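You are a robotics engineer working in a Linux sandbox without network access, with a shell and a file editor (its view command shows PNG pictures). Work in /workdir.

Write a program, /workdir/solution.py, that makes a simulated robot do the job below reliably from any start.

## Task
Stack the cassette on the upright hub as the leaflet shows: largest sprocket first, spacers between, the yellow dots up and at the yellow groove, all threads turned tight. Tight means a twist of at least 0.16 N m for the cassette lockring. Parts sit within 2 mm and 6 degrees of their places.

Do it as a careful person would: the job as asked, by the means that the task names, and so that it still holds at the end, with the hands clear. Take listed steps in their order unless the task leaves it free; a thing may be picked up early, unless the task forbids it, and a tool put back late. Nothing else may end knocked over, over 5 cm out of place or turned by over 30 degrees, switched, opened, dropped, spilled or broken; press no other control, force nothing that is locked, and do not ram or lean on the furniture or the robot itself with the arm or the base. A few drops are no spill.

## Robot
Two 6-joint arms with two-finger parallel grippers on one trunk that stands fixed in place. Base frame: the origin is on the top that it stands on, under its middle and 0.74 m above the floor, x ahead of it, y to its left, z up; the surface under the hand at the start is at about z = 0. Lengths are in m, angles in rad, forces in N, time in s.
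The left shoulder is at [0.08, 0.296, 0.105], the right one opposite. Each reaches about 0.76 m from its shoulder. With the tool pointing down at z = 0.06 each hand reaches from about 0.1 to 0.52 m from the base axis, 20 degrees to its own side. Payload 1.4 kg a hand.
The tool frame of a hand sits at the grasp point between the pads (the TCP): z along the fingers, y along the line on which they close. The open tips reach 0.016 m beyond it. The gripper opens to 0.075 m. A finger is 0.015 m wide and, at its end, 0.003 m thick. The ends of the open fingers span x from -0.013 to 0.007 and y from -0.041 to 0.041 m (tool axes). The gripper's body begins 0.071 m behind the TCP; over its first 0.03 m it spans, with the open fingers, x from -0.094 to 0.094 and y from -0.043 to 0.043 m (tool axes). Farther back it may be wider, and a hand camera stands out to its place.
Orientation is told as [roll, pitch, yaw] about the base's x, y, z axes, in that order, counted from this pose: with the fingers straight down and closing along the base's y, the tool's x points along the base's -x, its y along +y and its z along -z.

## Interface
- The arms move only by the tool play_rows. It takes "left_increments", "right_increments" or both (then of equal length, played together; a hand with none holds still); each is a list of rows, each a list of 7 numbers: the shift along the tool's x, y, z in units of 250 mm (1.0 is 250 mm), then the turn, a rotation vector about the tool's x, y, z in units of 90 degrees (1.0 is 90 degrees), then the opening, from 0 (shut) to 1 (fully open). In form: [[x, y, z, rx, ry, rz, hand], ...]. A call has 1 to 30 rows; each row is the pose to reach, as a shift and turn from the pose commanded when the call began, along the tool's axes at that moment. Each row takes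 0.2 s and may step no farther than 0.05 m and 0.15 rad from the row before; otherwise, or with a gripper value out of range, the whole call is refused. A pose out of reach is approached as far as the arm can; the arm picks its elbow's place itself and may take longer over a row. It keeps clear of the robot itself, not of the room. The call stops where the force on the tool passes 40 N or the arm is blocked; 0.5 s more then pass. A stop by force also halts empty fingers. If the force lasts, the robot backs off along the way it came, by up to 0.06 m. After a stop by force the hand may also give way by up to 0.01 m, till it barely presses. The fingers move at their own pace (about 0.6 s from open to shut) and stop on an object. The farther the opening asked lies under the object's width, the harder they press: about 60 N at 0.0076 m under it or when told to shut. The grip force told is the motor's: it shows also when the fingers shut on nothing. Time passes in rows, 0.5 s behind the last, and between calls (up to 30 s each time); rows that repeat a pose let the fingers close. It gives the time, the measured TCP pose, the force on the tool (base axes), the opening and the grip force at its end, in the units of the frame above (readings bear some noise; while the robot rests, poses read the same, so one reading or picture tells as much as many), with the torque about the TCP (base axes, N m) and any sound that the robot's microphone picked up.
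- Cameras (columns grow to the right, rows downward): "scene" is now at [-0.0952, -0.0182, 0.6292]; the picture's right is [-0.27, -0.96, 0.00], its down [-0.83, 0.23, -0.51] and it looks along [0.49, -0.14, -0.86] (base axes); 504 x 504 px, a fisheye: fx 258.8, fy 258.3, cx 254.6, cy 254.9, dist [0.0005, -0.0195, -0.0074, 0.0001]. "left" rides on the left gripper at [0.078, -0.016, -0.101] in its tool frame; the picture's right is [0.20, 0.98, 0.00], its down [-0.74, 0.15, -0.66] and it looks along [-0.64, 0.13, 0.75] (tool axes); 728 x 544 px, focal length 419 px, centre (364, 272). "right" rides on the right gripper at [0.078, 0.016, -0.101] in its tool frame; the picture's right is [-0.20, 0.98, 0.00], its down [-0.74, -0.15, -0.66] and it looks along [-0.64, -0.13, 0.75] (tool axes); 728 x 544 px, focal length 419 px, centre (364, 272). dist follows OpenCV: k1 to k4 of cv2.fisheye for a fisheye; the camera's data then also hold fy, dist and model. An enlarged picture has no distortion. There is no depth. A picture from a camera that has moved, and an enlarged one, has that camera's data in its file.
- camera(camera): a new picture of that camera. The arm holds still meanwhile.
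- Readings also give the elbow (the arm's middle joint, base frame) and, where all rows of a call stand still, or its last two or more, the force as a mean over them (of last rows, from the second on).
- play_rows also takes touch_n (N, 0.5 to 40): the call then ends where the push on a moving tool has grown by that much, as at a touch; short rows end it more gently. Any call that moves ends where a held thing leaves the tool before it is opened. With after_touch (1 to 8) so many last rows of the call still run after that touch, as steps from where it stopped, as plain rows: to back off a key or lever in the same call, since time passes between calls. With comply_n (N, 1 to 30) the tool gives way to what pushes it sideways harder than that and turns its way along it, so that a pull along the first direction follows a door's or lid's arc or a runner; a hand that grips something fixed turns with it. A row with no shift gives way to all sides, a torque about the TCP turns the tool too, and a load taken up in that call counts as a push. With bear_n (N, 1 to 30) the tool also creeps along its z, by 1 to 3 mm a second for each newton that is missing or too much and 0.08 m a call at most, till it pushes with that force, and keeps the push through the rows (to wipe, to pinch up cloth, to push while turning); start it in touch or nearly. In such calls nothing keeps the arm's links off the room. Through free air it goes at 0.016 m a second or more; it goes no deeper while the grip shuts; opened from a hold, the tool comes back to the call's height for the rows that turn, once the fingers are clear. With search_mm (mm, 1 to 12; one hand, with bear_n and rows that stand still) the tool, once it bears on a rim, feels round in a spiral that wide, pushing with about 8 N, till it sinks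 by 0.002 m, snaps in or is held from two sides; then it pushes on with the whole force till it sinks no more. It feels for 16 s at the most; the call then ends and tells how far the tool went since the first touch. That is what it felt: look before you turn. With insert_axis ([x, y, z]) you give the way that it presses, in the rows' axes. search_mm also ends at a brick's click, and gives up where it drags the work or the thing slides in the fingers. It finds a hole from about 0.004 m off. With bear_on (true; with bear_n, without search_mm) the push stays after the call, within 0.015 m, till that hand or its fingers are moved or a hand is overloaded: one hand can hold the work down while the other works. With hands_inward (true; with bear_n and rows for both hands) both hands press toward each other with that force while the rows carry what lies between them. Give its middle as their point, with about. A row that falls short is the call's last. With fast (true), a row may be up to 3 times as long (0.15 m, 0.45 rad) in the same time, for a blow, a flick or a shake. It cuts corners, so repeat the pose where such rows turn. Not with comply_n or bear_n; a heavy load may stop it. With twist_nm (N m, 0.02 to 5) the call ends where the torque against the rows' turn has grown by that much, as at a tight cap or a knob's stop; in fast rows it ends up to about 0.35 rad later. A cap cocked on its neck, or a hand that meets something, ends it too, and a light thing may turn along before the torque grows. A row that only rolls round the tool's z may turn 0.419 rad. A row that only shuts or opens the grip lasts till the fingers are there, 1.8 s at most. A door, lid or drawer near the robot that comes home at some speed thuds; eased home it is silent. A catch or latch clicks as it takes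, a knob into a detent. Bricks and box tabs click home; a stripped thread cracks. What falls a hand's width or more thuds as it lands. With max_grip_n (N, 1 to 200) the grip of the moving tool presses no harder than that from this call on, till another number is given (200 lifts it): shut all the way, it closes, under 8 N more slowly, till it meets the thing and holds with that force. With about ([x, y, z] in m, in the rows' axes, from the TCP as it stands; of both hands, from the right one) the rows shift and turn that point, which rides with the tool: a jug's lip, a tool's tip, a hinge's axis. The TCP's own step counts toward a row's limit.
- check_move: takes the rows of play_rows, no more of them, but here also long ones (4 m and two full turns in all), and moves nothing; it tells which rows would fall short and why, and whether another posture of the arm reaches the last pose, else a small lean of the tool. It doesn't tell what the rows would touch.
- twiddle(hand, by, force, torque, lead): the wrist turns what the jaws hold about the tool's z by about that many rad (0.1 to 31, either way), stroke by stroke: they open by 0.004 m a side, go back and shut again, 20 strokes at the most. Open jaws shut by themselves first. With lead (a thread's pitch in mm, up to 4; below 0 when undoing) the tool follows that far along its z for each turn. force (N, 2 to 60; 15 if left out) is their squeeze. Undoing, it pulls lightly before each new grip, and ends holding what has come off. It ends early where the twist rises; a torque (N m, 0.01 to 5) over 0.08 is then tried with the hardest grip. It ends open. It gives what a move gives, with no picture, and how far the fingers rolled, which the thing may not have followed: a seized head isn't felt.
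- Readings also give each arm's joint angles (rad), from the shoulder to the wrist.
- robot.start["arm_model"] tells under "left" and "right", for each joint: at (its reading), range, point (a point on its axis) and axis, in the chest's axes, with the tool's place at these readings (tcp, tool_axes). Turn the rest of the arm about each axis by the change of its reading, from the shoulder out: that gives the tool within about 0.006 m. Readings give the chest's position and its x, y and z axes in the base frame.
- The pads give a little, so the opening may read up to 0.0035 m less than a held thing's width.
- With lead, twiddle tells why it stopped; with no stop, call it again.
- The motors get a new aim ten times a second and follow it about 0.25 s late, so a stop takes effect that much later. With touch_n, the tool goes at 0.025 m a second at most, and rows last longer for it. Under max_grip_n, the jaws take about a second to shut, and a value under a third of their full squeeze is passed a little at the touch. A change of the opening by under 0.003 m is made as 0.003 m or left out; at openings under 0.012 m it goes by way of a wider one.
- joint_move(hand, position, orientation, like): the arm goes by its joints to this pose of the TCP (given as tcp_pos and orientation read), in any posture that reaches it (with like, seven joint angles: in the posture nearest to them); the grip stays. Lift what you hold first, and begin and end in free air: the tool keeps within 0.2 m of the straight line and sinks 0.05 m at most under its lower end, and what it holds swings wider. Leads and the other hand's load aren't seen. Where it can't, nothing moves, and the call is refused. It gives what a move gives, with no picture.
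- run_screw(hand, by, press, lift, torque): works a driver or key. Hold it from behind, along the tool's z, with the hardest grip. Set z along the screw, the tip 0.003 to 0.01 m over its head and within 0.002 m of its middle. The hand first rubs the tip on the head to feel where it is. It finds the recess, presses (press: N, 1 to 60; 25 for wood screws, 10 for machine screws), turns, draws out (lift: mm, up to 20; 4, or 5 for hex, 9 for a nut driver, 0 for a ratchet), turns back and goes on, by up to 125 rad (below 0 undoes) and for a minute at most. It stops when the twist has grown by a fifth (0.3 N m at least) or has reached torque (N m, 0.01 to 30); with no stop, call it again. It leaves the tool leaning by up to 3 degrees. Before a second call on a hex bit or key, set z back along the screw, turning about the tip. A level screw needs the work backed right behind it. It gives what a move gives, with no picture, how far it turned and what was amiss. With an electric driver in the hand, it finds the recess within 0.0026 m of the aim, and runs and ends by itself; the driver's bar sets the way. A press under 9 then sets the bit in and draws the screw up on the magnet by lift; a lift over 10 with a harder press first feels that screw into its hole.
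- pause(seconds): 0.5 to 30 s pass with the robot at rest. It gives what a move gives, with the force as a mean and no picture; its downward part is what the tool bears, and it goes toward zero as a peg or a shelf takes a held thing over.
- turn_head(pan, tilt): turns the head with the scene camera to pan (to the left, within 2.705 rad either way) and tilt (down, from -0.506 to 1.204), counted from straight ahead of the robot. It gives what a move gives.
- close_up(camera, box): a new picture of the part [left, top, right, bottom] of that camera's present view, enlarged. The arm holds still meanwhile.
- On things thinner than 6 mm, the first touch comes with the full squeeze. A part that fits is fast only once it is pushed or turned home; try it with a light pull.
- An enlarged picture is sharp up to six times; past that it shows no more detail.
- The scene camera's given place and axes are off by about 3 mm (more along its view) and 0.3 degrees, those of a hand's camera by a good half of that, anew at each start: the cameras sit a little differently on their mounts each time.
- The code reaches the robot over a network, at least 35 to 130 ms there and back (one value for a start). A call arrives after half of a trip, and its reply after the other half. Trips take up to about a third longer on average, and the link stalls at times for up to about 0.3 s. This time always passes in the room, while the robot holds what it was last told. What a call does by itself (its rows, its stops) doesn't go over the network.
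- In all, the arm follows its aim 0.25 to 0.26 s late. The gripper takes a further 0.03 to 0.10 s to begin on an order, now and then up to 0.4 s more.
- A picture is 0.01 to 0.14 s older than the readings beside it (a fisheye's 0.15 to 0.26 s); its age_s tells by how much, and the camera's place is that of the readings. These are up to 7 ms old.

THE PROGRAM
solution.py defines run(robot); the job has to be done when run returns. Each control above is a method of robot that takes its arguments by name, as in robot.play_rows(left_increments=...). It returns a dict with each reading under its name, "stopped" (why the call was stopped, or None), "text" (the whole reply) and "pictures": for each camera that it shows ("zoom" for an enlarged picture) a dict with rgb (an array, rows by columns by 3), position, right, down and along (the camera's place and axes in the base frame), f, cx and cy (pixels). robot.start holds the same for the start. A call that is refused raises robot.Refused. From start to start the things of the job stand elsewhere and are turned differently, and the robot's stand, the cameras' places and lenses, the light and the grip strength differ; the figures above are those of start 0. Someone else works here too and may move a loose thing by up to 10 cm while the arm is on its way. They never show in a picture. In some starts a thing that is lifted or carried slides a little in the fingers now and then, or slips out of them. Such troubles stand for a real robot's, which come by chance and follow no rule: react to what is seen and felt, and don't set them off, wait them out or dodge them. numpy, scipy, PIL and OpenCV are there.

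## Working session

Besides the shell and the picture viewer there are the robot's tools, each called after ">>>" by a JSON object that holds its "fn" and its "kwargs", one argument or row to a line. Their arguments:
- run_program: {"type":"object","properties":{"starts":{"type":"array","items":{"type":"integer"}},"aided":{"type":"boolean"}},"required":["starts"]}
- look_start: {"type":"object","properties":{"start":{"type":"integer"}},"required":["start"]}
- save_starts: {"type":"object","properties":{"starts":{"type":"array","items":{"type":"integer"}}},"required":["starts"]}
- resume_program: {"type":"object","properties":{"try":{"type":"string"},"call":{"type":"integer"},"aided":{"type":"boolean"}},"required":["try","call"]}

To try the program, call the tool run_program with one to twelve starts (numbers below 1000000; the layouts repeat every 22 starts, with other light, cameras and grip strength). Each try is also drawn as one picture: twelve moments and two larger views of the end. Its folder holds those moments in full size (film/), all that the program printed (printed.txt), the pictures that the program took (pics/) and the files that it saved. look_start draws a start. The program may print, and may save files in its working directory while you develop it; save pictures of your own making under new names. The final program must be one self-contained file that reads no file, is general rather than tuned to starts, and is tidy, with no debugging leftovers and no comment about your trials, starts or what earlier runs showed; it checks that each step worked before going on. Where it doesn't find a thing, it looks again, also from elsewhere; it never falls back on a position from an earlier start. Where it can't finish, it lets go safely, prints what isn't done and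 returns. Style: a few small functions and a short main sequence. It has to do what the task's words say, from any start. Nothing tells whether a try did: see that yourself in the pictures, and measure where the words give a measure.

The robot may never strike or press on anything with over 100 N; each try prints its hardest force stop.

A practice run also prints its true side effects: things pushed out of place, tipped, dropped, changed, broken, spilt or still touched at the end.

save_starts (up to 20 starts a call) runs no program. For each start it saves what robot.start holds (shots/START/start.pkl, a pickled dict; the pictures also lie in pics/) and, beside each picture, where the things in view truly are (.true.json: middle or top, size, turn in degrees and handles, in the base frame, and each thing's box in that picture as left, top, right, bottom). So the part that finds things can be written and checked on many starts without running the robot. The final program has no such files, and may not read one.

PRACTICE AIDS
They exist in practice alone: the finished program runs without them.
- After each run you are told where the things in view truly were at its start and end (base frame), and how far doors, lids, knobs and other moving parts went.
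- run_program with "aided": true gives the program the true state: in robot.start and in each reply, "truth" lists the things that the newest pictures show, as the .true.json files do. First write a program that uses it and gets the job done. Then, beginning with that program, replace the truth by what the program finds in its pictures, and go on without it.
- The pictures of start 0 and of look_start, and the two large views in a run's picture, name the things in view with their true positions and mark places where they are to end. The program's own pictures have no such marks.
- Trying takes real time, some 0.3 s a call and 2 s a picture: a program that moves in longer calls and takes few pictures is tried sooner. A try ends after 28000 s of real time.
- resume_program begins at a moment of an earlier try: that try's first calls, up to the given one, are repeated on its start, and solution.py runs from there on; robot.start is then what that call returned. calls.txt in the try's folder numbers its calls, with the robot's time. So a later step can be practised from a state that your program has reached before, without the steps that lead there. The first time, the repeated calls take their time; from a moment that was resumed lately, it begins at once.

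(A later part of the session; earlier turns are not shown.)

```bash
cd /workdir && cat src/c_see.py src/d_models.py
```

```text
# ---------------------------------------------------------------- fitting edge models to pictures

TINTS = {"light": [[0.33, 0.34, 0.33]], "dark": [[-0.33, -0.34, -0.33]], "yellow": [[0.5, 0.5, -1]],
         "dot": [[0, 0.7, -0.7]], "blue": [[-1, 0, 1]], "red": [[1, -1, 0]], "any": 0.7 * np.eye(3)}


def camera_pose(picture):
    u, _, v = np.linalg.svd(np.c_[picture["right"], picture["down"], picture["along"]])
    return pose(picture["position"], u @ v)


def pixels(picture, points):
    """Where points, given in the camera's axes, show in a picture."""
    xy = points[..., :2] / np.maximum(points[..., 2:], 1e-3)
    if "dist" in picture:
        r = norm(xy, axis=-1, keepdims=True) + 1e-9
        xy = xy / r * np.arctan(r) * np.polyval([*picture["dist"][::-1], 1], np.arctan(r) ** 2)
    focal, centre = np.float32([[picture["f"], picture.get("fy", picture["f"])], [picture["cx"], picture["cy"]]])
    return xy * focal + centre - 0.5


def enlarge(robot, camera, picture, place, point, size):
    seen = apply(inv(place), np.array([point]))[0]
    shape = np.array(picture["rgb"].shape[1::-1], float)
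    half = min(picture["f"] * size / norm(seen) / shape[1], 1) * shape / 2
    middle = np.clip(pixels(picture, seen) + 0.5, half, shape - half)
    box = [float(v) for v in (*(middle - half), *(middle + half))]
    return robot.close_up(camera=camera, box=box)["pictures"]["zoom"]


def sample(image, spots):
    spots = spots.astype(np.float32)
    values = cv2.remap(image, spots[..., 0], spots[..., 1], cv2.INTER_LINEAR, borderMode=cv2.BORDER_REPLICATE)
    return values.reshape(*spots.shape[:2], -1)


class View:
    """A picture and the pose of its camera."""

    def __init__(self, picture, place=None):
        self.picture, self.place = picture, camera_pose(picture) if place is None else place
        self.smooth = cv2.GaussianBlur(picture["rgb"].astype(np.float32), (0, 0), 0.8) / 255
        self.tints = {}

    def tint(self, name):
        """The dots may lie in shadow, so their tint doesn't go by brightness."""
        if name not in self.tints:
            shades = self.smooth / (self.smooth.sum(-1, keepdims=True) + 0.1) if name == "dot" else self.smooth
            self.tints[name] = shades @ np.float32(TINTS[name]).T
        return self.tints[name]

    def pixels(self, points):
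        return pixels(self.picture, apply(inv(self.place), points))

    def shows(self, spots):
        return ((spots > 2) & (spots < np.array(self.smooth.shape[1::-1]) - 3)).all(-1)

    def scale(self, T):
        return self.picture["f"] / norm(T[:3, 3] - self.place[:3, 3])

    def at_height(self, T, height):
        """T, shifted along the line of sight to that height."""
        sight = T[:3, 3] - self.place[:3, 3]
        return moved(T, sight * (height - T[2, 3]) / sight[2])

    def outline(self, edges, T):
        """The edge points that count from here, their pixels and their outward normals in the picture."""
        points, along, out = edges((inv(T) @ self.place)[:3, 3])
        spots, ahead, outside = (self.pixels(apply(T, points + 1e-4 * step)) for step in (0, along, out))
        normals = unit(ahead - spots)[:, ::-1] * [-1, 1]
        return points, spots, normals * np.sign(((outside - spots) * normals).sum(1))[:, None]

    def contrast(self, name, spots, across):
        step = sample(self.tint(name), spots - across) - sample(self.tint(name), spots + across)
        return (norm(step, axis=-1) if name == "any" else step[..., 0]) * self.shows(spots)

    def ranked(self, model, T, poses, blur):
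        """The poses near T, in the order of how well the model's edges lie on edges in the picture."""
        score = 0
        for name, edges in model:
            points, _, normals = self.outline(edges, T)
            if len(points):
                spots = pixels(self.picture, apply(np.float32(inv(self.place) @ poses), np.float32(points)))
                score += np.clip(self.contrast(name, spots, normals * max(1.5, blur * self.scale(T))), -0.05, 0.12).sum(1)
        return poses[np.argsort(-score)]

    def slide(self, model, T, reach):
        """Shifts T across the line of sight to where the model matches best."""
        shifts = np.stack(grid(*[np.linspace(-reach, reach, 41)] * 2), -1)
        return self.ranked(model, T, moved(T, shifts[norm(shifts, axis=1) <= reach] @ self.place[:3, :2].T), reach / 20)[0]

    def search(self, mark, model, T, spread):
        """Of many poses that keep the mark where it shows at T, the one that matches best."""
        sight, starts = unit(T[:3, 3] - self.place[:3, 3]), T[None]
        for size, pinned in ((1, mark), (0.3, model)):
            pivots = pose(RANDOM.choice(self.outline(pinned[0][1], T)[0], 1500))
            depths = size * RANDOM.normal(size=1500) / norm(sight @ T[:3, :3] / spread[:3])
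            turns = twist(RANDOM.normal(size=(1500, 6)) * np.r_[0.0003, 0.0003, 0.0003, size * np.array(spread[3:])])
            tries = moved(RANDOM.choice(starts, 1500) @ pivots, np.outer(depths, sight)) @ turns @ inv(pivots)
            starts = self.ranked(model, T, tries, 0.0007)[:30]
        return starts[0]

    def find(self, mark, model, guess, reach, spread):
        """Finds a mark of the model within reach of the guess, then the pose round it that fits best."""
        T = self.slide(mark, guess, reach)
        return best_fit(self.fit(model, self.search(mark, model, T, spread), spread, T) for _ in range(4))

    def probe(self, name, edges, T, reach):
        """For each edge point: how far off the picture's edge lies, how that changes with T, a weight and a tolerance."""
        points, spots, normals = self.outline(edges, T)
        if not len(points):
            return np.zeros(0), np.zeros((0, 6)), np.zeros(0), np.zeros(0)
        rates = np.stack([((self.pixels(apply(T, points + 1e-4 * e)) - spots) * normals).sum(1) for e in (X, Y, Z)], 1) * 1e4
        span = int(max(3, reach * self.scale(T)))
        steps = np.arange(-span, span + 1)
        slope = self.contrast(name, spots[:, None] + normals[:, None] * steps[:, None], normals[:, None]) / 2
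        best = np.argmax(slope * (1 - 0.5 * (steps / span) ** 2), 1)
        inner = np.clip(best, 1, 2 * span - 1)
        a, b, c = (slope[np.arange(len(best)), inner + i] for i in (-1, 0, 1))
        off = steps[inner] + np.clip((a - c) / (2 * (a - 2 * b + c) - 1e-9), -1, 1)
        weight = ((best == inner) & (b > 0.008)) * np.minimum(b / 0.03, 1)
        return off, np.c_[rates, np.cross(points, rates)], weight, np.full(len(off), max(1, span / 4))

    def fit(self, model, T, spread, guess=None):
        """The pose near T at which the model fits, within about spread (m and rad, in its own axes) of the guess."""
        guess, prior = T if guess is None else guess, np.diag(1 / np.square(spread))
        for reach in np.repeat((0.002, 0.0012, 0.0007, 0.0004), 2):
            off, rates, weight, tolerance = map(np.concatenate, zip(*[self.probe(*part, T, reach) for part in model]))
            change, pull = np.zeros(6), prior @ untwist(inv(guess) @ T)
            for _ in range(5):
                trust = weight / (1 + ((off - rates @ change) / tolerance) ** 2) ** 2 / tolerance**2
                firmness = rates.T @ (rates * trust[:, None]) + prior
                change = np.linalg.solve(firmness, rates.T @ (trust * off) - pull)
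            T = T @ twist(change)
        return Fit(T, np.mean((weight > 0) & (abs(off - rates @ change) < 1)), firmness)


class Fit:
    """A fitted pose, the share of the model's edges that lie on edges in the picture, and the pose's firmness."""

    def __init__(self, place, share, firmness):
        self.place, self.share, self.firmness = place, share, firmness


def best_fit(fits):
    return max(fits, key=lambda fit: fit.share)


# ---------------------------------------------------------------- the things' shapes
# A model lists (tint, edges); edges(eye) gives points, directions and normals that point away from the tint.

TEETH = (36, 32, 28, 24, 21, 18, 16, 14, 12, 11)
PLATE, SPACER, COLLAR = 0.0016, 0.00235, 0.0018
SHOULDER, HUB_HEIGHT = -0.0376, 0.162
SLOT_PITCH, RACK_FLOOR = 0.0383, 0.012
RACK_HALF, BOARD_HALF = (0.13, 0.065), (0.115, 0.175)
# Places on the board, from its middle: x points from the sprockets' row to the spacers.
SPROCKET_PEGS = {14: (-0.071, 0.132, 0.025), 12: (-0.071, 0.042, 0.025), 11: (-0.071, -0.043, 0.025)}
LOCKRING_PEG = (-0.071, -0.128, 0.028)
SPACER_PEGS = [(0.011, 0.108 - 0.072 * i, 0.0272) for i in range(4)] + [(0.081, 0.144 - 0.072 * i, 0.0272) for i in range(5)]


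def tip_radius(teeth):
    return 0.00635 / np.sin(np.pi / teeth) + 0.0019


def polar(radius, angle):
    return np.stack([radius * np.cos(angle), radius * np.sin(angle), 0 * angle], -1)


def circle(radius, count, inward=False):
    out = polar(1, np.arange(count) * 2 * np.pi / count)
    return radius * out, -out if inward else out


def polygon(corners):
    points, along, _ = lines([(a, b, Z) for a, b in zip(corners, np.roll(corners, -1, 0))], 0.0015)(None)
    return points, np.cross(along, Z)


def toothed_rim(teeth):
    tip, corners = tip_radius(teeth), []
    for angle in np.pi / 2 + np.arange(teeth) * 2 * np.pi / teeth:
        corners += [*apply(turn(Z, angle), np.array([(tip, -0.00165, 0), (tip, 0.00165, 0)]))]
        gullet = (tip - 0.0019) * X + polar(0.00395, np.radians(np.linspace(242, 118, 7)))
        corners += [*apply(turn(Z, angle + np.pi / teeth), gullet)]
    return polygon(corners)


def splined_bore():
    angles = np.radians(np.add.outer(40 * np.arange(9), (-4, 4, 16, 24))).ravel()
    return polar(np.tile((0.0165, 0.0165, 0.0176, 0.0176), 9), angles), polar(-1, angles)


def lines(segments, step=0.001):
    rows = []
    for a, b, out in np.array(segments, float).reshape(-1, 3, 3):
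        count = max(1, int(norm(b - a) / step))
        rows += [(a + (b - a) * (i + 0.5) / count, unit(b - a), out) for i in range(count)]
    edges = tuple(np.array(rows).reshape(-1, 3, 3).swapaxes(0, 1))
    return lambda eye: edges


def wall(loop, top, bottom, hide=False):
    """The outline of an upright wall along a loop; with hide, only where it faces away from the eye."""
    points, out = loop

    def edges(eye):
        facing = ((eye - points) * out).sum(1) > 0
        heights = np.where(facing == (eye[2] > top), bottom, top)
        keep = ~(facing & hide)
        return (points + np.outer(heights, Z))[keep], np.cross(Z, out)[keep], out[keep]
    return edges


def plate(loop, half):
    """The edges of a plate's face, and those of its other face where they show."""
    points, out = loop

    def edges(eye):
        facing, face = ((eye - points) * out).sum(1) > 0, np.sign(eye[2]) * half * Z
        normals = np.r_[out, out[facing]]
        return np.r_[points + face, points[facing] - face], np.cross(Z, normals), normals
    return edges


def bevelled(loop, height, bevel):
    points, out = loop

    def edges(eye):
        beyond = ((eye - points) * out).sum(1) < height - eye[2]
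        return points + height * Z - bevel * np.where(beyond[:, None], out, Z), np.cross(Z, out), out
    return edges


def placed(model, T):
    def move(edges):
        def moved_edges(eye):
            points, along, out = edges(apply(inv(T), eye[None])[0])
            return apply(T, points), along @ T[:3, :3].T, out @ T[:3, :3].T
        return moved_edges
    return [(name, move(edges)) for name, edges in model]


def beside_hub(model, top):
    """Without the edges that the hub hides, which stands that far out of the part."""
    def trimmed(edges):
        def shown_edges(eye):
            points, along, out = edges(eye)
            sight = points[:, None] + (eye - points)[:, None] * np.linspace(0.2, 1, 5)[:, None] * top / eye[2]
            keep = norm(sight[..., :2], axis=-1).min(1) > 0.0178
            return points[keep], along[keep], out[keep]
        return shown_edges
    return [(name, trimmed(edges)) for name, edges in model] if top > 0.002 else model


def sprocket_model(teeth, up=np.zeros(3)):
    """x points to the yellow dot, z out of the dot's face. Standing in the rack, only the side that is up shows."""
    def shown(points, out, outside=0.0):
        keep = (points @ up > -0.01) & (norm(points, axis=1) > outside)
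        return points[keep], out[keep]

    if teeth == 11:
        edges = [plate(shown(*toothed_rim(teeth), 0.021), PLATE / 2), wall(splined_bore(), COLLAR, COLLAR),
                 wall(circle(0.0203, 50), COLLAR, COLLAR)]
    else:
        edges = [plate(shown(*loop), PLATE / 2) for loop in (toothed_rim(teeth), splined_bore())]
    return [("any", outline) for outline in edges] + dot_model(teeth)


def dot_place(teeth):
    return pose({11: (0.0187, 0, COLLAR), 12: (0.0193, 0, PLATE / 2)}.get(teeth, (0.0205, 0, PLATE / 2)))


def dot_model(teeth):
    return placed([("dot", wall(circle({11: 0.0015, 12: 0.0017}.get(teeth, 0.00225), 16), 0, 0))], dot_place(teeth))


def spacer_model():
    return [("blue", wall(circle(0.0205, 90), SPACER / 2, -SPACER / 2)),
            ("blue", wall(circle(0.0178, 70, True), SPACER / 2, -SPACER / 2, True))]


def lockring_model():
    """Its frame lies in the middle of its knurled head."""
    knurl = polygon(polar(np.tile((0.02, 0.0192), 48), np.arange(96) * np.pi / 48))
    return [("red", wall(knurl, 0.002, -0.002)), ("red", wall(circle(0.0115, 60, True), 0.0017, -0.002, True))]


def cap_model():
    """The hub's frame lies in the middle of its top, with x toward the yellow groove."""
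    return [("light", bevelled(circle(0.00955, 60), -0.001, 0.00047)),
            ("light", bevelled(circle(0.00595, 40, True), -0.001, 0.00047))]


def hub_model(bare=0.036):
    """The hub's top and that much of its splines."""
    def flanks(eye):
        out = polar(1, np.arctan2(eye[1], eye[0]) + np.arccos(0.01722 / norm(eye[:2])) * np.array([1, -1]))
        return lines([(0.01722 * u - 0.004 * Z, 0.01722 * u - min(bare, 0.02) * Z, u) for u in out])(eye)

    def rim(eye):
        points, along, out = wall(circle(0.01497, 80, True), 0, 0)(eye)
        far = ((eye - points) * out).sum(1) > 0
        return points[far], along[far], out[far]

    def groove(eye):
        sides = [s for s in (1, -1) if s * eye[1] < 0.4 * norm(eye[:2])]
        return lines([((0.01605, s * 0.00262, -0.001), (0.01605, s * 0.00262, 0.002 - bare), s * Y) for s in sides])(eye)

    return cap_model() + [("light", rim)] + [("yellow", groove), ("any", flanks)] * (bare > 0.008)


def finger_model(width):
    segments = []
    for s in (1, -1):
        y = s * width / 2
        segments += [((0.006, y + s * 0.00276, 0.013), (0.006, y + s * 0.0058, -0.004), s * Y),
                     ((-0.00537, y, 0.0149), (-0.01793, y, 0.001), Z - X), ((0.002, y, 0.01492), (-0.006, y, 0.01492), Z)]
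        segments += [((0.006, y + s * 0.0003, 0.0142), (0.006, y + s * 0.0024, 0.0142), Z)] * 3
    return [("dark", lines(segments, 0.0007))]


class Part:
    """A sprocket, a spacer or the lockring.

    seat is the height of its middle in the hub's frame once it is stacked, peg its place on the board (the large
    sprockets have none), loose its pose if it has gone astray, and span the width of a grip on its edges."""

    def __init__(self, name, model, radius, seat, teeth=0, peg=None):
        self.name, self.model, self.radius, self.seat, self.teeth = name, model, radius, seat, teeth
        self.mark, self.rim = (dot_model(teeth), model[:1]) if teeth else (model, model)
        self.peg = None if peg is None else pose(peg) @ turn(Z, np.pi * (teeth > 0))
        self.span = radius - 0.017 if peg is None else 2 * radius
        self.threaded, self.rolled, self.loose = seat > 0, 0.0, None

    def fits(self, width):
        """Whether fingers that read this width hold the part by its edges."""
        return abs(width + 0.0012 - self.span) < 0.003

    def disc(self, T):
        return Solid(T, [0, 0, PLATE / 2], self.radius)

    def balls(self):
        rings = np.arange(self.radius - 0.007, 0.01, -0.022)
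        return np.array([(*point, 0.01) for r in rings for point in circle(r, int(r / 0.0035) + 2)[0]])


def cassette():
    """The parts in the order in which they go on the hub."""
    parts = []
    for i, teeth in enumerate(TEETH):
        bottom = SHOULDER + i * (PLATE + SPACER)
        if i:
            parts.append(Part(f"spacer {i}", spacer_model(), 0.0205, bottom - SPACER / 2, peg=SPACER_PEGS[i - 1]))
        parts.append(Part(f"the {teeth} tooth sprocket", sprocket_model(teeth), tip_radius(teeth), bottom + PLATE / 2,
                          teeth, SPROCKET_PEGS.get(teeth)))
    return parts + [Part("the lockring", lockring_model(), 0.02, 0.004, peg=LOCKRING_PEG)]
```

```bash
cd /workdir && cat src/e_survey.py src/f_bench.py src/g_plan.py
```

```text
# ---------------------------------------------------------------- the bench, seen from the head

CELL = 0.004
GROUND = np.stack(np.meshgrid(np.arange(-0.12, 0.76, CELL), np.arange(-1.04, 0.72, CELL), 0, indexing="ij"), -1)[:, :, 0]


def colours(view, height):
    """Maps of the bench at that height: where it shows mat, wood, paper and yellow."""
    spots = view.pixels(GROUND + height * Z)
    rgb = sample(view.smooth, spots) * view.shows(spots)[..., None]
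    total = rgb.sum(-1) + 0.02
    red, green, blue = np.moveaxis(rgb, -1, 0) / total
    mat = green - red > 0.035
    return {"mat": mat, "wood": (red - green > 0.03) & (red - green < 0.2) & (green - blue > 0.045),
            "paper": (total > 1.7 * np.median(total[mat])) & (abs(red - blue) < 0.09) & ~mat,
            "yellow": (np.minimum(red, green) - blue) * total}


def find_plank(wood, half, open_end=0.0):
    """The pose of the wooden rectangle with these half sizes, and how well it fits.

    That much of its far end may be hidden."""
    span = np.arange(-60, 61) * CELL
    spots = np.stack(np.meshgrid(span, span, 0, indexing="ij"), -1)[:, :, 0]
    found = []
    for angle in np.radians(np.arange(-50, 50, 1.5)):
        local = apply(turn(Z, -angle), spots)
        out = (abs(local[..., :2]) - half).max(-1)
        shown = local[..., 0] < half[0] - open_end if open_end else True
        border = shown * np.clip(-out / CELL * 2, -1, 1) * (abs(out) < 0.014)
        pattern = border / abs(border).sum() + 0.5 * (out < 0) / (out < 0).sum()
        score = cv2.filter2D(wood.astype(np.float32), -1, pattern.astype(np.float32), borderType=cv2.BORDER_CONSTANT)
        best = np.unravel_index(score.argmax(), score.shape)
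        found.append((pose(GROUND[best]) @ turn(Z, angle), score[best]))
    return max(found, key=lambda candidate: candidate[1])


def yellow_spots(view, count=8):
    """Places where the hub may stand: thin yellow marks at the height of its groove."""
    yellow = colours(view, HUB_HEIGHT - 0.018)["yellow"]
    ridge = ndimage.gaussian_filter(yellow, 1) - ndimage.maximum_filter(ndimage.minimum_filter(yellow, 4), 8)
    ridge[(ridge < ndimage.maximum_filter(ridge, 9)) | (GROUND[..., 0] < 0.12)] = -1
    return GROUND.reshape(-1, 3)[np.argsort(-ridge.ravel())[:count]] + (0.016, 0, HUB_HEIGHT)


class Clutter:
    """Whatever else stands on the bench: leaflets that lean back, and things up to a hand's width high."""

    def __init__(self, view, known):
        low = colours(view, 0.05)
        other = ~low["mat"] & ~low["wood"] & (GROUND[..., 0] > 0.2)
        paper = colours(view, 0)["paper"] & (GROUND[..., 0] > 0.2)
        eye = view.place[:3, 3]
        for mask, level_of_map in ((other, 0.05), (paper, 0)):
            heights = (np.arange(0, 0.19, 0.015) - level_of_map) / (eye[2] - level_of_map)
            spots = GROUND[mask] + level_of_map * Z
            sight = spots[:, None] + heights[:, None] * (eye - spots)[:, None]
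            sight = np.concatenate([sight, np.full(sight.shape[:2] + (1,), 0.02)], -1)
            mask[mask] = np.min([solid.gap(sight) for solid in known], 0) > 0
        paper = ndimage.binary_opening(paper, iterations=2)
        behind = np.cumsum(np.maximum.accumulate(paper), 0) * CELL
        height = np.maximum(0.11 * ndimage.binary_opening(other, iterations=2), np.minimum(1.9 * behind, 0.28))
        filled = height[::2, ::2, None] > np.arange(0.004, 0.45, 2 * CELL)
        self.distance = ndimage.distance_transform_edt(~filled) * 2 * CELL - CELL

    def gap(self, balls):
        cells = np.moveaxis((balls[..., :3] - GROUND[0, 0] - 0.004 * Z) / (2 * CELL), -1, 0)
        return (ndimage.map_coordinates(self.distance, cells, order=1, mode="nearest") - balls[..., 3]).min(-1)


class Bench:
    """Where the things are and how far the work has got."""

    def __init__(self, robot):
        self.robot = robot
        self.hub = self.rack = self.board = self.clutter = self.picture = None
        self.parts = cassette()
        self.racked, self.stacked = [part for part in self.parts if part.peg is None], []
        self.arms = left, right = Arm(robot, "left", self.obstacles), Arm(robot, "right", self.obstacles)
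        left.other, right.other = right, left

    def slot(self, part):
        """The pose that a sprocket has in the rack with its dot at the top."""
        place = [(3 - TEETH.index(part.teeth)) * SLOT_PITCH, 0, RACK_FLOOR + part.radius - 0.0003]
        return self.rack @ pose(place) @ turn(Y, -np.pi / 2)

    def note_racked(self, part, T):
        """Takes the rack's place and a sprocket's roll from that sprocket's pose."""
        part.rolled = -np.arctan2(T[2, 1], T[2, 0])
        self.rack = turn(Z, np.arctan2(-T[1, 2], -T[0, 2]))
        self.rack = moved(self.rack, T[:3, 3] - self.slot(part)[:3, 3])

    def things(self):
        solids = [("hub", post(self.hub[:3, 3], 0.0175, 0, HUB_HEIGHT)),
                  ("flange", post(self.hub[:3, 3], 0.035, 0, HUB_HEIGHT + SHOULDER - 0.006)),
                  ("foot", Solid(lifted(self.hub, -HUB_HEIGHT), [0.055, 0.055, 0.01])),
                  ("rack", Solid(self.rack, [*RACK_HALF, 0.028])), ("board", Solid(self.board, [*BOARD_HALF, 0.03]))]
        solids += [(part.name, part.disc(self.slot(part))) for part in self.racked]
        return solids + [("hub", part.disc(lifted(self.hub, part.seat))) for part in self.stacked if part.teeth]

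    def obstacles(self):
        room = [("room", Solid(pose(place), [9, 9, 9])) for place in (-9 * Z, 9.7 * X, 9.82 * Y)]
        if self.clutter is None:
            return room + [("unknown", Solid(pose(0.63 * X), [0.5, 9, 0.18]))]
        return room + [("clutter", self.clutter)] + self.things()

    def hub_model(self):
        """What shows of the hub, with the topmost sprocket on it."""
        top = [part for part in self.stacked if part.teeth][-1:]
        rims = [placed(beside_hub(part.rim, -part.seat), pose(part.seat * Z))[0] for part in top]
        return hub_model(-self.stacked[-1].seat - SPACER / 2 if top else 0.036) + rims

    def look(self, point=None, size=None):
        """A picture from the head, enlarged to a square of that size round the point."""
        if point is None:
            self.picture = self.robot.camera(camera="scene")["pictures"]["scene"]
            return View(self.picture)
        return View(enlarge(self.robot, "scene", self.picture, camera_pose(self.picture), point, size))

    def find_hub(self, view):
        for spot in yellow_spots(view):
            close, model = self.look(spot, 0.19), hub_model()
            fit = close.fit(model, close.slide(model, pose(spot) @ turn(Z, np.pi), 0.025), [0.01] * 3 + [0.001] * 3)
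            fit = close.fit(model, close.at_height(fit.place, HUB_HEIGHT), [0.01, 0.01, 0.0001, 0.001, 0.001, 0.003])
            if fit.share > 0.55:
                return fit.place
        return None

    def survey(self):
        """Finds hub, rack and board, turning the head if need be."""
        self.arms[0].park()
        self.arms[1].park(OUT_OF_SIGHT)
        for pan in (-0.3, -0.8, 0.2):
            self.robot.turn_head(pan=pan, tilt=1.0)
            self.robot.pause(seconds=0.5)
            view = self.look()
            wood = colours(view, 0.012)["wood"]
            (rack, rack_match), (board, board_match) = find_plank(wood, RACK_HALF, 0.06), find_plank(wood, BOARD_HALF)
            self.hub = self.find_hub(view) if self.hub is None else self.hub
            self.rack, self.board = rack if rack_match > 0.6 else self.rack, board if board_match > 0.6 else self.board
            if not any(thing is None for thing in (self.hub, self.rack, self.board)):
                self.clutter = self.clutter or Clutter(view, [solid for _, solid in self.things()])
                return
        raise Trouble("hub, rack and board were not all found")


# ---------------------------------------------------------------- choosing grips (tool poses in a part's frame)

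ENOUGH_ROOM, LEAST_ROOM, SCANT_ROOM, WORTHLESS = 0.02, 0.005, 0.002, -0.2
PINCH_DEPTH, PINCH_OPENING = 0.014, 0.02
STEP = np.radians(5)
ANGLES, SKEWS, SLOT_LEANS = STEP * np.arange(-26, 27), 3 * STEP * np.arange(-7, 8), (0, 0.12, -0.12)
LEANS, AROUND = np.radians([-25, -20, -15, -10, 7.5, 10, 15, 20, 25, 30, 35, 40, 45]), np.radians(np.arange(-180, 180, 10))
STROKE = np.radians(np.arange(0, 140, 10))
HOVER, HIGH_HOVER = 0.024, 0.04


def least_room(arm, poses, width, *near):
    return np.minimum(arm.room(arm.inverse(np.array(poses)), width, near).min(0), ENOUGH_ROOM)


def worth(room):
    return room + 30 * np.minimum(room - LEAST_ROOM, 0)


def best(values):
    return np.unravel_index(values.argmax(), values.shape)


def pinches(part):
    """Grips on a sprocket's faces, by skew, side and angle: the hand comes from angle, the tips lie skew farther round."""
    skew, side, angle = np.meshgrid(SKEWS, (1, -1), ANGLES, indexing="ij")
    back, across = polar(1, angle), np.multiply.outer(side, Z)
    axes = np.stack([np.cross(back, across), across, -back], -1)
    return pose(polar(part.radius - PINCH_DEPTH, angle + skew) + 0.016 * back, axes)


def drawn_back(part, grip, aside=0.0):
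    """The pose in which the fingers of a pinch have just left the sprocket, outward or that far aside."""
    way = apply(turn(Z, aside), unit((grip @ pose(0.016 * Z))[..., None, :3, 3] * (1, 1, 0)))[..., 0, :]
    corner = apply(grip, np.array([(0.007, 0, 0.016), (-0.005, 0, 0.016), (-0.02, 0, 0), (-0.04, 0, -0.025)]))
    ahead = (corner * way[..., None, :]).sum(-1)
    inside = np.maximum((part.radius + 0.012) ** 2 - (corner**2).sum(-1) + ahead**2, 0)
    return moved(grip, way * (np.sqrt(inside) - ahead * (inside > 0)).max(-1)[..., None])


def is_pinch(grip):
    return abs(grip[..., 2, 1]) > 0.9


def clear_of(part, grip, height=0.03):
    """The pose from which a grip is begun."""
    return np.where(is_pinch(grip)[..., None, None], drawn_back(part, grip), lifted(grip, -np.sign(grip[..., 2, 2]) * height))


def room_at_hub(bench, arm, part, grips):
    """The large sprockets go on in a pinch, the other parts by their edges."""
    if part.peg is not None:
        return least_room(arm, [lifted(bench.hub, height) @ grips for height in (HOVER + 0.006, part.seat)], part.span + 0.008, "hub")
    low = lifted(bench.hub, part.seat + 0.005)
    poses = [lifted(bench.hub, HIGH_HOVER) @ grips, low @ grips, low @ drawn_back(part, grips)]
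    return np.where(is_pinch(grips), least_room(arm, poses, 0.006, "hub"), 0)


def out_of_slot(part, lean):
    """The steps, in its slot's axes, by which a sprocket leaves it; leaning it at last lets the wrist reach higher."""
    bottom = -part.radius * X
    heights, leans = np.array([(0, 0.006, 0.012, 0.017, 0.021), (0, 0.15 * lean, 0.4 * lean, 0.7 * lean, lean)])
    return pose(bottom + np.outer(heights, X)) @ turn(Y, leans) @ pose(-bottom)


def room_to_lift(arm, part, slot, grips):
    """For each of the leans; since a leaning sprocket may wedge, that never counts as roomy."""
    rooms = [least_room(arm, [slot @ step @ grips for step in out_of_slot(part, lean)[2::2]], PLATE, part.name) for lean in SLOT_LEANS]
    return np.array([np.minimum(room, LEAST_ROOM) if lean else room for lean, room in zip(SLOT_LEANS, rooms)])


def pinch_rooms(bench, arm, part):
    """All pinches and the room that they leave in the slot, on the way out and at the hub."""
    grips, slot = pinches(part), bench.slot(part)
    in_slot = least_room(arm, [slot @ grips, slot @ drawn_back(part, grips)], PINCH_OPENING, part.name)
    return grips, in_slot, np.minimum(in_slot, room_to_lift(arm, part, slot, grips).max(0)), room_at_hub(bench, arm, part, grips)


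def plan_pinch(bench, part):
    """The next thing to do with a sprocket in the rack: an arm, a pinch in the slot's axes and a turn.

    With no turn the sprocket goes to the hub. Else it has to be turned in its slot first, since no
    hand can both take it out and put it on with the dot at the groove. If no turn helps, it is handed over."""
    rooms = [(arm, *pinch_rooms(bench, arm, part)) for arm in bench.arms]
    rolls = np.subtract.outer(ANGLES, ANGLES) - part.rolled
    effort = np.where(abs(rolls) > STEP / 2, 0.005 + 0.003 * abs(rolls), 0) + 0.003 * SKEWS[:, None, None, None] ** 2
    ways = []
    for arm, grips, _, out, at_hub in rooms:
        value = worth(np.minimum(out[..., :, None], np.maximum(at_hub, SCANT_ROOM)[..., None, :])) + 0.1 * out[..., None] - effort
        ways.append((value.max(), arm, grips[best(value)[:3]], rolls[best(value)[2:]]))
    value, arm, grip, needed = max(ways, key=lambda way: way[0])
    if value < WORTHLESS:
        raise Trouble(f"no hand can take {part.name} from the rack")
    return (arm, grip, 0) if abs(needed) <= STEP / 2 else plan_roll(part, rooms, needed)


def plan_roll(part, rooms, needed):
    strokes = []
    for (arm, grips, in_slot, _, _), steps in itertools.product(rooms, range(1, int(abs(needed) / STEP) + 2)):
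        room = np.lib.stride_tricks.sliding_window_view(in_slot, steps + 1, -1).min(-1)
        angle = min(steps * STEP, abs(needed))
        value = worth(room) - 0.001 * SKEWS[:, None, None] ** 2 + 0.03 * angle / abs(needed)
        skew, side, first = best(value)
        strokes.append((value.max(), arm, grips[skew, side, first + steps * (needed < 0)], np.sign(needed) * angle))
    value, arm, grip, angle = max(strokes, key=lambda stroke: stroke[0])
    if value < WORTHLESS:
        raise Trouble(f"no hand can turn {part.name} in its slot")
    return arm, grip, angle


def edge_grip(angle, lean, below):
    """A grip across a flat part's rim with the fingers' lower corners, which reach that far below its middle."""
    lean = np.asarray(lean, float)
    inward = np.clip(below / np.tan(2 * lean), 0, 0.004)
    touch = np.stack([np.where(lean > 0, 0.006, -0.004) - below * np.sin(lean) - inward * np.cos(lean), 0 * lean,
                      0.015 - below * np.cos(lean) + inward * np.sin(lean)], -1)
    return turn(Z, angle) @ turn(Y, -lean) @ DOWN @ pose(-touch)


def edge_grips(part):
    """By lean and angle: beside the rib that carries a ring, across two teeth, or from a large sprocket's bore to a tooth."""
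    below = 0.0025 if part.seat < -0.006 else 0.002
    if not part.teeth:
        return edge_grip(AROUND[part.threaded | (abs(np.sin(AROUND)) < 0.9)], LEANS[:, None], below)
    tips = polar(part.radius, np.pi / 2 + np.arange(part.teeth) * 2 * np.pi / part.teeth)
    if part.peg is None:
        bore = tips * (1 - part.span / part.radius)
        first, second = np.r_[tips, bore], np.r_[bore, tips]
    else:
        steps = [step for step in range(part.teeth) if abs(step - part.teeth / 2) <= 1]
        first, second = np.tile(tips, (len(steps), 1)), np.concatenate([np.roll(tips, step, 0) for step in steps])
    x, y, _ = (first - second).T
    return pose((first + second) / 2) @ edge_grip(np.arctan2(-x, y), LEANS[:, None], below)


def free_turn(rooms):
    """From the room at each of the clockwise steps of STROKE: how far the hand can go."""
    return STROKE[np.cumprod(np.array(rooms[1:]) > 0.01, 0).sum(0)]


def plan_edge_grip(bench, part, place):
    """An arm, its grip on a part that lies at the place, and how far a ring is best turned on the way to the hub.

    A grip that doesn't suit the hub will do if there is no other; the part is handed over then."""
    grips, turns = turn(Y, np.pi * (place[2, 2] < 0)) @ edge_grips(part), turn(Z, [0] if part.teeth else AROUND)
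    lean, near = (0.44, ["board"]) if part.loose is None else (0.13, ["board", "rack", "foot", "room"])
    ways = []
    for arm in bench.arms:
        at_place = least_room(arm, [lifted(place, height) @ grips for height in (0, 0.015, 0.03)], part.span + 0.008, *near)
        at_hub = np.maximum(room_at_hub(bench, arm, part, turns[:, None, None] @ grips), SCANT_ROOM)
        value = worth(at_place) + worth(at_hub) - 0.8 * np.maximum(at_place, at_hub) + 0.2 * np.minimum(at_place, at_hub)
        value -= 0.001 * sum(norm(arm.inverse(T @ grips)[..., 4:], axis=-1) for T in (place, bench.hub @ turns[:, None, None]))
        value -= 0.03 * abs(LEANS[:, None] - lean) + 0.1 * abs(place @ grips)[..., 2, 1]
        if part.threaded:
            value += 0.02 * np.sqrt(free_turn([np.roll(at_hub, k, 0) for k in range(len(STROKE))]))
        elif part.teeth:
            value -= 0.5 * norm((grips @ pose(0.012 * Z))[..., :2, 3], axis=-1) * (part.peg is not None)
        else:
            value -= 0.01 * grips[..., 0, 1] ** 8
        ways.append((value.max(), arm, grips[best(value)[1:]], turns[best(value)[0]]))
    value, arm, grip, turned = max(ways, key=lambda way: way[0])
    if value < WORTHLESS:
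        raise Trouble(f"no hand can pick up {part.name}")
    return arm, grip, turned


def free_face(hold):
    """Whether the face of a held part that is open to view is that of the dot (1) or the back (-1)."""
    return -1 if hold[2, 2] < -0.5 else 1


def plan_hand_over(bench, giver):
    """A pose for the held part, and a grip in which the other hand takes it there: one that suits the hub if it can."""
    part, taker, n = giver.part, giver.other, 20000
    grips = (pinches(part)[3:-3] if part.peg is None else turn(Y, [0, np.pi])[:, None, None] @ edge_grips(part)).reshape(-1, 4, 4)
    at_hub, width = np.maximum(room_at_hub(bench, taker, part, grips), 0), PINCH_OPENING if part.peg is None else part.span + 0.008
    places = pose(RANDOM.uniform((0.2, -0.15, 0.25), (0.45, 0.15, 0.45), (4000, 3)), Rotation.random(4000, RANDOM).as_matrix())
    places = places[least_room(giver, [places @ giver.hold, places @ clear_of(part, giver.hold)], giver.width + 0.01) > 0.015]
    places, chosen = RANDOM.choice(places, n), RANDOM.choice(len(grips), n, p=(at_hub + 0.002) / (at_hub + 0.002).sum())
    room = least_room(taker, [places @ grips[chosen], places @ clear_of(part, grips[chosen])], width, "hand")
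    places, chosen, room = (values[np.argsort(-room)[:800]] for values in (places, chosen, room))
    apart = gap_between(*[np.concatenate(arm.balls(arm.inverse(places @ hold), opening, arm.error), -2)
                          for arm, hold, opening in ((giver, giver.hold, giver.width + 0.01), (taker, grips[chosen], width))])
    in_view = free_face(giver.hold) * (places[:, :3, 2] * unit(taker.base + 0.3 * Z - places[:, :3, 3])).sum(1)
    value = worth(np.minimum(room, apart)) + 0.1 * np.minimum(apart, 0.05) + at_hub[chosen] + 0.03 * np.minimum(in_view, 0.5)
    if value.max() < WORTHLESS:
        raise Trouble(f"the hands can't pass {part.name}")
    return places[value.argmax()], grips[chosen[value.argmax()]]
```

```bash
cd /workdir && cat src/h_rack.py src/i_hub.py
```

```text
# ---------------------------------------------------------------- calibrating an arm

def direction(arm, point, aside, elevation):
    """From the point up toward the arm's shoulder, turned aside by that angle."""
    x, y, _ = arm.base - point
    return polar(np.cos(elevation), np.arctan2(y, x) + aside) + np.sin(elevation) * Z


def fitted_error(arm, hub, sightings):
    def misses(error):
        tools = [links(arm.base + error[6:], q + error[:6])[-1] for q, _, _ in sightings]
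        return np.concatenate([weight @ untwist(inv(tool @ seen) @ hub) for tool, (_, seen, weight) in zip(tools, sightings)]
                              + [error / ERROR_SPREAD])
    return optimize.least_squares(misses, arm.error, x_scale=ERROR_SPREAD, loss="soft_l1").x


def calibrate(bench, arm):
    """Finds the arm's errors from three looks at the hub, so that it has the hub where the head sees it."""
    middle, sightings = bench.hub[:3, 3] - 0.01 * Z, []
    for aside, elevation in ((0, 0.9), (0.9, 0.6), (-0.9, 0.6), (0, 0.5), (0.5, 1.0), (-0.5, 1.0)):
        arm.travel(arm.vantage(middle, direction(arm, middle, aside, elevation), 0.17))
        view = arm.look(middle, 0.09 if sightings else 0.14)
        fit = view.find(cap_model(), hub_model(), bench.hub, 0.03, [0.008] * 3 + [0.03 if sightings else 0.08] * 3)
        if fit.share > 0.5:
            doubt = inv(fit.firmness) + np.diag(np.square([0.0005] * 3 + [0.012] * 3))
            sightings.append((joints(arm.base, arm.reading), inv(arm.tool) @ fit.place, inv(np.linalg.cholesky(doubt))))
            arm.error = fitted_error(arm, bench.hub, sightings)
        if len(sightings) == 3:
            return
    raise Trouble(f"the {arm.hand} camera does not find the hub")


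# ---------------------------------------------------------------- taking a sprocket from the rack

def dot_turns(view, part, T, reach):
    """T, turned by up to reach teeth either way, and how yellow the dot's place is for each turn."""
    turns = T @ turn(Z, np.arange(-reach, reach + 1) * 2 * np.pi / part.teeth)
    return turns, sample(view.tint("dot"), view.pixels((turns @ dot_place(part.teeth))[:, None, :3, 3])).ravel()


def by_dot(view, part, T, guess, reach):
    """A sprocket's rim fits as well some teeth farther round; its dot tells which turn is right, or else the guess."""
    pitch = 2 * np.pi / part.teeth
    turns, yellow = dot_turns(view, part, T @ turn(Z, pitch * np.rint(heading(inv(T) @ guess) / pitch)), reach)
    return turns[yellow.argmax() if yellow.max() > yellow[reach] + 0.08 else reach]


def spot_racked(bench, arm, part, near):
    """The pose of a sprocket in its slot, seen from close to the tool pose near."""
    guess = bench.slot(part) @ turn(Z, part.rolled)
    arm.travel(arm.vantage(guess[:3, 3], bench.rack[:3, :3] @ (-0.5, 0, 1), 0.1 + 1.6 * part.radius, near=near), FULL_OPENING)
    view, model = arm.look(guess[:3, 3], 2 * part.radius + 0.04), sprocket_model(part.teeth, guess[2, :3])
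    fit = best_fit(view.find(mark, model, guess, 0.02, [0.006] * 3 + [0.03, 0.03, 0.15]) for mark in (part.mark, model[:1]))
    if fit.share < 0.48:
        raise Trouble(f"{part.name} is not seen in the rack")
    return by_dot(view, part, fit.place, guess, 2)


def plumb(part, T):
    """T, tipped about the sprocket's foot till it stands upright."""
    foot = pose(-part.radius * X)
    return T @ foot @ turn(Y, -np.arctan2(T[2, 2], T[2, 0])) @ inv(foot)


def pinch(arm, part, place, grip):
    arm.travel(place @ drawn_back(part, grip), PINCH_OPENING)
    arm.move(place @ grip, 0.012, rest=1)
    arm.settle(place @ grip, height=0.0012)
    arm.grip(0)
    arm.relax()
    if not 0.0003 < arm.width < 0.003:
        raise Trouble(f"the fingers have missed {part.name}")


def pinch_racked(arm, part, slot, grip):
    """Pinches a sprocket and stands it up, since it would wedge where it leans; gives the slot's pose as felt."""
    pinch(arm, part, slot, grip)
    slot = plumb(part, arm.tool @ inv(grip))
    arm.move(slot @ grip, 0.004)
    return slot


def roll_in_slot(arm, part, slot, grip, angle):
    """Turns a pinched sprocket just clear of the slot's floor, and lets it stand again."""
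    down = slot @ turn(Z, angle)
    arm.follow([*lifted(slot, 0.005) @ turn(Z, np.linspace(0, angle, int(abs(angle) / 0.1) + 2)) @ grip] + [down @ grip] * 2)
    part.rolled += angle
    arm.grip(PINCH_OPENING)
    arm.move(down @ drawn_back(part, grip), 0.012)


def lift_from_slot(bench, arm, part, slot, grip):
    """Step by step, as the arm sags under the sprocket."""
    way = slot @ out_of_slot(part, SLOT_LEANS[room_to_lift(arm, part, slot, grip).argmax()]) @ grip
    try:
        for step in way[1:]:
            arm.move(arm.lag @ step, 0.004)
            arm.settle(step, 0.003, 0.003)
    except Trouble:
        arm.barred.append(arm.inverse(way[0]))
        arm.move(way[0], 0.005)
        raise
    bench.racked = [other for other in bench.racked if other is not part]
    arm.take(part, turn(Z, -part.rolled) @ grip, way)


def fetch_racked(bench, part):
    """Gives the arm that holds the sprocket. A hand looks before it grips, and the plan is made anew after each look."""
    seen = {}
    for _ in range(18):
        arm, grip, angle = plan_pinch(bench, part)
        arm.other.park()
        if arm not in seen:
            seen[arm] = spot_racked(bench, arm, part, bench.slot(part) @ drawn_back(part, grip))
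            bench.note_racked(part, seen[arm])
            continue
        bench.note_racked(part, seen[arm])
        slot = pinch_racked(arm, part, seen[arm] @ turn(Z, -part.rolled), grip)
        if not angle:
            lift_from_slot(bench, arm, part, slot, grip)
            return arm
        roll_in_slot(arm, part, slot, grip, angle)
        seen = {}
    raise Trouble(f"{part.name} could not be turned in the rack")


# ---------------------------------------------------------------- taking a part that lies flat

TILTS = twist(np.c_[np.zeros((12, 3)), polar(np.tile((0.25, 0.5), 6), np.arange(12) * np.pi / 6)])


def spot_flat(arm, part, guess, reach):
    """The pose of a part that faces the camera, even if it hangs askew; a ring keeps the turn of the guess."""
    view, shifts = arm.look(guess[:3, 3], 2 * part.radius + 2 * reach), [reach / 4] * 3
    fit = view.find(part.rim, part.rim, guess, reach, shifts + [0.03, 0.03, 0.06])
    if fit.share < 0.48:
        fit = best_fit(view.find(part.rim, part.rim, tilted, reach, shifts + [0.12] * 3) for tilted in [guess, *guess @ TILTS])
    if fit.share < 0.43:
        raise Trouble(f"{part.name} is not seen in its place")
    if part.teeth:
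        return view.fit(part.model, by_dot(view, part, fit.place, guess, part.teeth // 2), shifts + [0.03, 0.03, 0.06]).place
    return fit.place @ turn(Z, heading(inv(fit.place) @ guess))


def grip_edges(arm, part, T):
    """Lightly at first: the soft joints may still creep, and a hard grip that sits too high would flip the part."""
    for _ in range(4):
        with contextlib.suppress(Trouble):
            arm.settle(T)
        arm.follow([arm.tool] * 2, part.span - 0.003)
        if abs(arm.tool - T)[2, 3] < 0.001:
            break
        arm.grip(part.span + 0.008)
    arm.grip(0)
    arm.relax()
    if not part.fits(arm.width):
        raise Trouble(f"the fingers have missed {part.name}")


def approach(arm, part, place, grip):
    close = place @ clear_of(part, grip, 0.008)
    arm.follow([*line(arm.aim, close, 0.01), *line(close, place @ grip, 0.004)])


def hover_over(bench, part, place):
    """Looks at a part from where its grip begins, and plans anew if it lies otherwise; gives its pose and the plan."""
    for _ in range(4):
        arm, grip, turned = plan_edge_grip(bench, part, place)
        arm.other.park()
        arm.travel(place @ clear_of(part, grip), part.span + 0.008)
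        guess, place = place, spot_flat(arm, part, place, 0.022)
        if norm(untwist(inv(guess) @ place)[3:]) < 0.15:
            return place, arm, grip, turned
    raise Trouble(f"{part.name} is not seen clearly")


def fetch_flat(bench, part):
    """Gives the arm that holds the part."""
    guess = bench.board @ part.peg if part.loose is None else part.loose
    place, arm, grip, turned = hover_over(bench, part, guess)
    if part.loose is None and place[2, 2] > np.cos(0.1):
        bench.board = moved(bench.board, (place - guess)[:3, 3])
    approach(arm, part, place, grip)
    grip_edges(arm, part, place @ grip)
    way = lifted(arm.aim, np.arange(6) * 0.006)
    arm.take(part, turned @ grip, way)
    arm.follow(way[1:])
    return arm


# ---------------------------------------------------------------- putting a part on the hub

PUSH, ON_RIM, ASTRIDE = 0.006, 0.0006, 0.038


def wiggle(arm, goal, radius, dither, circles):
    """Takes the held part to goal while it circles and turns to and fro, since it sticks under a plain push."""
    share = np.arange(1, 10 * circles + 1) / (10 * circles)
    start, angle = arm.aim @ inv(arm.hold), 2 * np.pi * circles * share
    way = start @ twist(np.outer(np.minimum(share * circles, 1), untwist(inv(start) @ goal)))
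    radii = radius * np.sqrt(abs(np.sin(np.pi * share)))
    arm.follow(way @ pose(polar(radii, angle)) @ turn(Z, dither * np.sin(2 * angle)) @ arm.hold)


def height_over(arm, hub):
    return (inv(hub) @ arm.held)[2, 3]


def lower(arm, hub, height):
    """Takes the held part down the hub's axis, and takes up the soft joints' lag on the way."""
    for above in (0.009, 0.005, 0.002, 0):
        arm.move(arm.lag @ lifted(hub, height + above) @ arm.hold, 0.006, rest=1)


def slip_on(arm, hub, depth):
    """Works the held part down the hub to that depth; gives the height that it got to.

    While the part rests on the hub's rim, the circles grow and are kept round the middle."""
    height, stuck = 0.003, 0
    lower(arm, hub, height)
    lag, push = arm.lag, PUSH
    while height > depth and stuck < (1 if height < min(depth + 0.006, -0.004) else 4):
        wiggle(arm, lag @ lifted(hub, height - push), 0.001 * (1 + stuck), 0.025 + 0.008 * stuck, 1 + stuck)
        before, height = height, height_over(arm, hub)
        stuck, on_rim = 0 if height < before - 0.002 else stuck + 1, height > -0.001
        lag, push = moved(lag, (hub - arm.held)[:3, 3] * (on_rim, on_rim, 0)), PUSH - 0.002 * on_rim
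    return height


def find_hub_again(bench, view):
    model = bench.hub_model()
    fit = view.find(model, model, bench.hub, 0.012, [0.004] * 3 + [0.02] * 3)
    if fit.share < 0.28:
        raise Trouble("the hub is not seen")
    return fit.place


def watchers(bench, idle):
    """Ways to look at the hub: from the head and, if it finds a place for that, from the idle hand."""
    top = bench.hub[:3, 3]
    try:
        idle.travel(idle.vantage(top, direction(idle, top, 0, 0.85), 0.3, 0.35))
        error = bench.hub @ inv(find_hub_again(bench, idle.look(top - 0.02 * Z, 0.17)))
    except Trouble:
        idle.park()
        return [bench.look]

    def look(point, size):
        view = idle.look(point, size)
        return View(view.picture, error @ view.place)
    return [bench.look, look]


def seen_pinch(arm, looks, guess, height_doubt):
    """The hold as the watchers see it; each of them is in doubt about the distance."""
    part, firmness, pull = arm.part, np.diag(np.array([0.01, 0.01, height_doubt, 0.1, 0.1, 0.1]) ** -2), np.zeros(6)
    for look in looks:
        view = look(guess[:3, 3], 2 * part.radius + 0.05)
        fit = view.find(part.model, part.model, guess, 0.02, [0.003] * 3 + [0.05, 0.05, 0.04])
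        if fit.share > 0.4:
            depth = np.r_[0.01 * (inv(guess) @ view.place)[:3, 3], 0, 0, 0]
            weight = inv(inv(fit.firmness) + np.outer(depth, depth) + np.diag(np.repeat([0.0003, 0.005], 3) ** 2))
            firmness, pull = firmness + weight, pull + weight @ untwist(inv(guess) @ by_dot(view, part, fit.place, guess, 2))
    if not pull.any():
        raise Trouble(f"{part.name} is not seen in the hand")
    return inv(guess @ twist(np.linalg.solve(firmness, pull))) @ arm.tool


def put_on_pinched(bench, arm):
    """The hand's own camera sees a pinched sprocket edge on, so the other cameras line it up."""
    part, hub = arm.part, bench.hub
    arm.travel(lifted(hub, HIGH_HOVER) @ arm.hold)
    looks = watchers(bench, arm.other)
    arm.move(arm.lag @ lifted(hub, 0.02) @ arm.hold, rest=2)
    arm.hold = seen_pinch(arm, looks, arm.held, 0.003)
    for _ in range(4):
        if slip_on(arm, hub, part.seat + 0.005) < -0.007:
            return
        arm.move(lifted(arm.aim, PUSH / 2), rest=2)
        arm.hold = seen_pinch(arm, looks, lifted(arm.held, ON_RIM - height_over(arm, hub)), 0.0005)
        arm.move(lifted(arm.aim, 0.014), 0.005)
    raise Trouble(f"{part.name} does not go on the hub")


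def leave_pinched(bench, arm):
    """Lets the sprocket slide down the last bit, and draws the fingers off it by the roomiest way."""
    part, down, arm.part = arm.part, level(arm.held), None
    arm.follow(lifted(down, np.array([0.002, 0.004, 0.004])) @ arm.hold, 0.012)
    ways = lifted(down, 0.004) @ drawn_back(part, arm.hold, np.array([0, 0.4, -0.4, 0.8, -0.8]))
    arm.move(ways[least_room(arm, [ways], 0.012, "hub").argmax()], 0.006)


def line_up(bench, arm):
    """Goes over the hub and looks at it and the held part with the hand's camera; gives the hub's pose."""
    part = arm.part
    arm.travel(lifted(bench.hub, HOVER + 0.006 * part.threaded) @ arm.hold)
    view = arm.look(bench.hub[:3, 3] + 0.008 * Z, 0.11)
    held = view.find(part.mark, part.model, arm.held, 0.005, [0.002] * 3 + [0.04, 0.04, 0.06])
    if held.share < 0.35:
        raise Trouble(f"{part.name} is not seen in the hand")
    unturned = turn(Z, 0 if part.teeth else heading(inv(held.place) @ arm.held))
    arm.hold = inv(held.place @ unturned) @ arm.tool
    return find_hub_again(bench, view)


def feel_rim(arm, hub):
    """The height that the held part reads when it is set down beside the middle, on the hub's rim."""
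    lower(arm, moved(hub, 0.004 * X), 0.004)
    arm.move(lifted(arm.aim, -0.003 - PUSH), 0.003, rest=1)
    height = height_over(arm, hub)
    arm.move(lifted(arm.aim, 0.014), 0.005)
    return height


def let_go(arm, rise):
    arm.part = None
    arm.relax()
    arm.grip(min(arm.width + 0.01, FULL_OPENING))
    arm.move(lifted(arm.aim, rise), 0.008)


def put_on_by_edge(bench, arm):
    part, hub = arm.part, line_up(bench, arm)
    rim = feel_rim(arm, hub) if part.seat > -0.008 else ON_RIM
    on = rim - np.clip(-0.4 * part.seat, 0.0013, 0.0045)
    if slip_on(arm, hub, min(on, rim + part.seat)) > on:
        raise Trouble(f"{part.name} does not go on the hub")


def leave_edges(bench, arm):
    let_go(arm, 0.012 - arm.part.seat)


def is_seated(bench, part):
    """Whether the head sees the part lie level in its place; its height follows from its being on the hub's axis."""
    guess, model = lifted(bench.hub, part.seat), beside_hub(part.model, -part.seat)
    view = bench.look(guess[:3, 3], 2 * part.radius + 0.05)
    fit = view.find(model, model, guess, 0.008, [0.002] * 3 + [0.03, 0.03, 0.02])
    sight, off = fit.place[:3, 3] - view.place[:3, 3], (fit.place - guess)[:3, 3]
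    height = off[2] - sight[2] * (off[:2] @ sight[:2]) / (sight[:2] @ sight[:2])
    return fit.share > 0.35 and height < 0.0025 and fit.place[2, 2] > np.cos(0.09)


def rub_home(bench, part):
    """Rubs a part that hangs on the hub with a fingertip on each side of the hub."""
    grips = edge_grip(*grid(AROUND, LEANS), 0)
    poses = [lifted(bench.hub, height) @ grips for height in (HOVER + 0.006, part.seat)]
    rooms = np.array([least_room(arm, poses, ASTRIDE, "hub") for arm in bench.arms])
    hand, grip = best(rooms + RANDOM.uniform(0, 0.003, len(grips)) - 0.03 * abs(grips[:, 2, 0] + 0.4))
    arm = bench.arms[hand]
    arm.hold = grips[grip]
    arm.travel(lifted(bench.hub, HOVER) @ arm.hold, ASTRIDE)
    slip_on(arm, find_hub_again(bench, arm.look(bench.hub[:3, 3], 0.11)), part.seat)
    lift_off(bench, arm)


# ---------------------------------------------------------------- the lockring

ON_THREAD, LEAD, TIGHT = 0.008, 0.00106, 0.35


def stroke(bench, arm, press=0.0):
    """Turns the held lockring clockwise as far as the hand can go; tells whether the twist has stopped it."""
    span = free_turn(room_at_hub(bench, arm, arm.part, turn(Z, -STROKE) @ arm.hold))
    angles = np.linspace(0, span, int(span / 0.05) + 2)[1:]
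    way = lifted(arm.aim @ inv(arm.hold), -press - angles * LEAD / (2 * np.pi)) @ turn(Z, -angles)
    reason = arm.play(way @ arm.hold, twist_nm=TIGHT)
    if reason and "torque" not in reason:
        raise Trouble("the hand was held up at the lockring")
    return bool(reason)


def turn_back(arm, hub, hold, height):
    angles = np.linspace(heading(inv(hub) @ arm.aim @ inv(hold)), 0, 20)
    arm.follow(lifted(hub, height) @ turn(Z, angles) @ hold)


def start_thread(bench, arm):
    """Presses the lockring on the hub, gives it a first turn, and pulls to feel whether the thread has taken it."""
    hub = line_up(bench, arm)
    lower(arm, hub, ON_THREAD + 0.0025)
    wiggle(arm, arm.lag @ lifted(hub, ON_THREAD - 0.004), 0.001, 0, 1)
    if stroke(bench, arm):
        turn_back(arm, hub, arm.hold, ON_THREAD)
        raise Trouble("the lockring jams on its thread")
    low = arm.tool
    arm.move(lifted(arm.aim, (low - arm.aim)[2, 3] + 0.007), 0.003, rest=1)
    if (arm.tool - low)[2, 3] > 0.003:
        raise Trouble("the lockring does not catch its thread")
    arm.move(low, 0.003)


def tighten(bench, arm):
    """Stroke by stroke, till the twist has stopped two in a row."""
    part, hold, stops = arm.part, arm.hold, 0
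    ring = pose(arm.held[:3, 3], bench.hub[:3, :3])
    for _ in range(60):
        let_go(arm, 0.003)
        if stops == 2:
            return arm.move(lifted(arm.aim, 0.02), 0.008)
        turn_back(arm, ring, hold, 0.003)
        with contextlib.suppress(Trouble):
            ring = level(spot_flat(arm, part, ring, 0.008))
            arm.move(ring @ hold, 0.004)
            grip_edges(arm, part, ring @ hold)
            arm.part, arm.hold = part, inv(ring) @ arm.tool
            stops = stops + 1 if stroke(bench, arm, 0.001) else 0
    raise Trouble("the lockring does not get tight")
```

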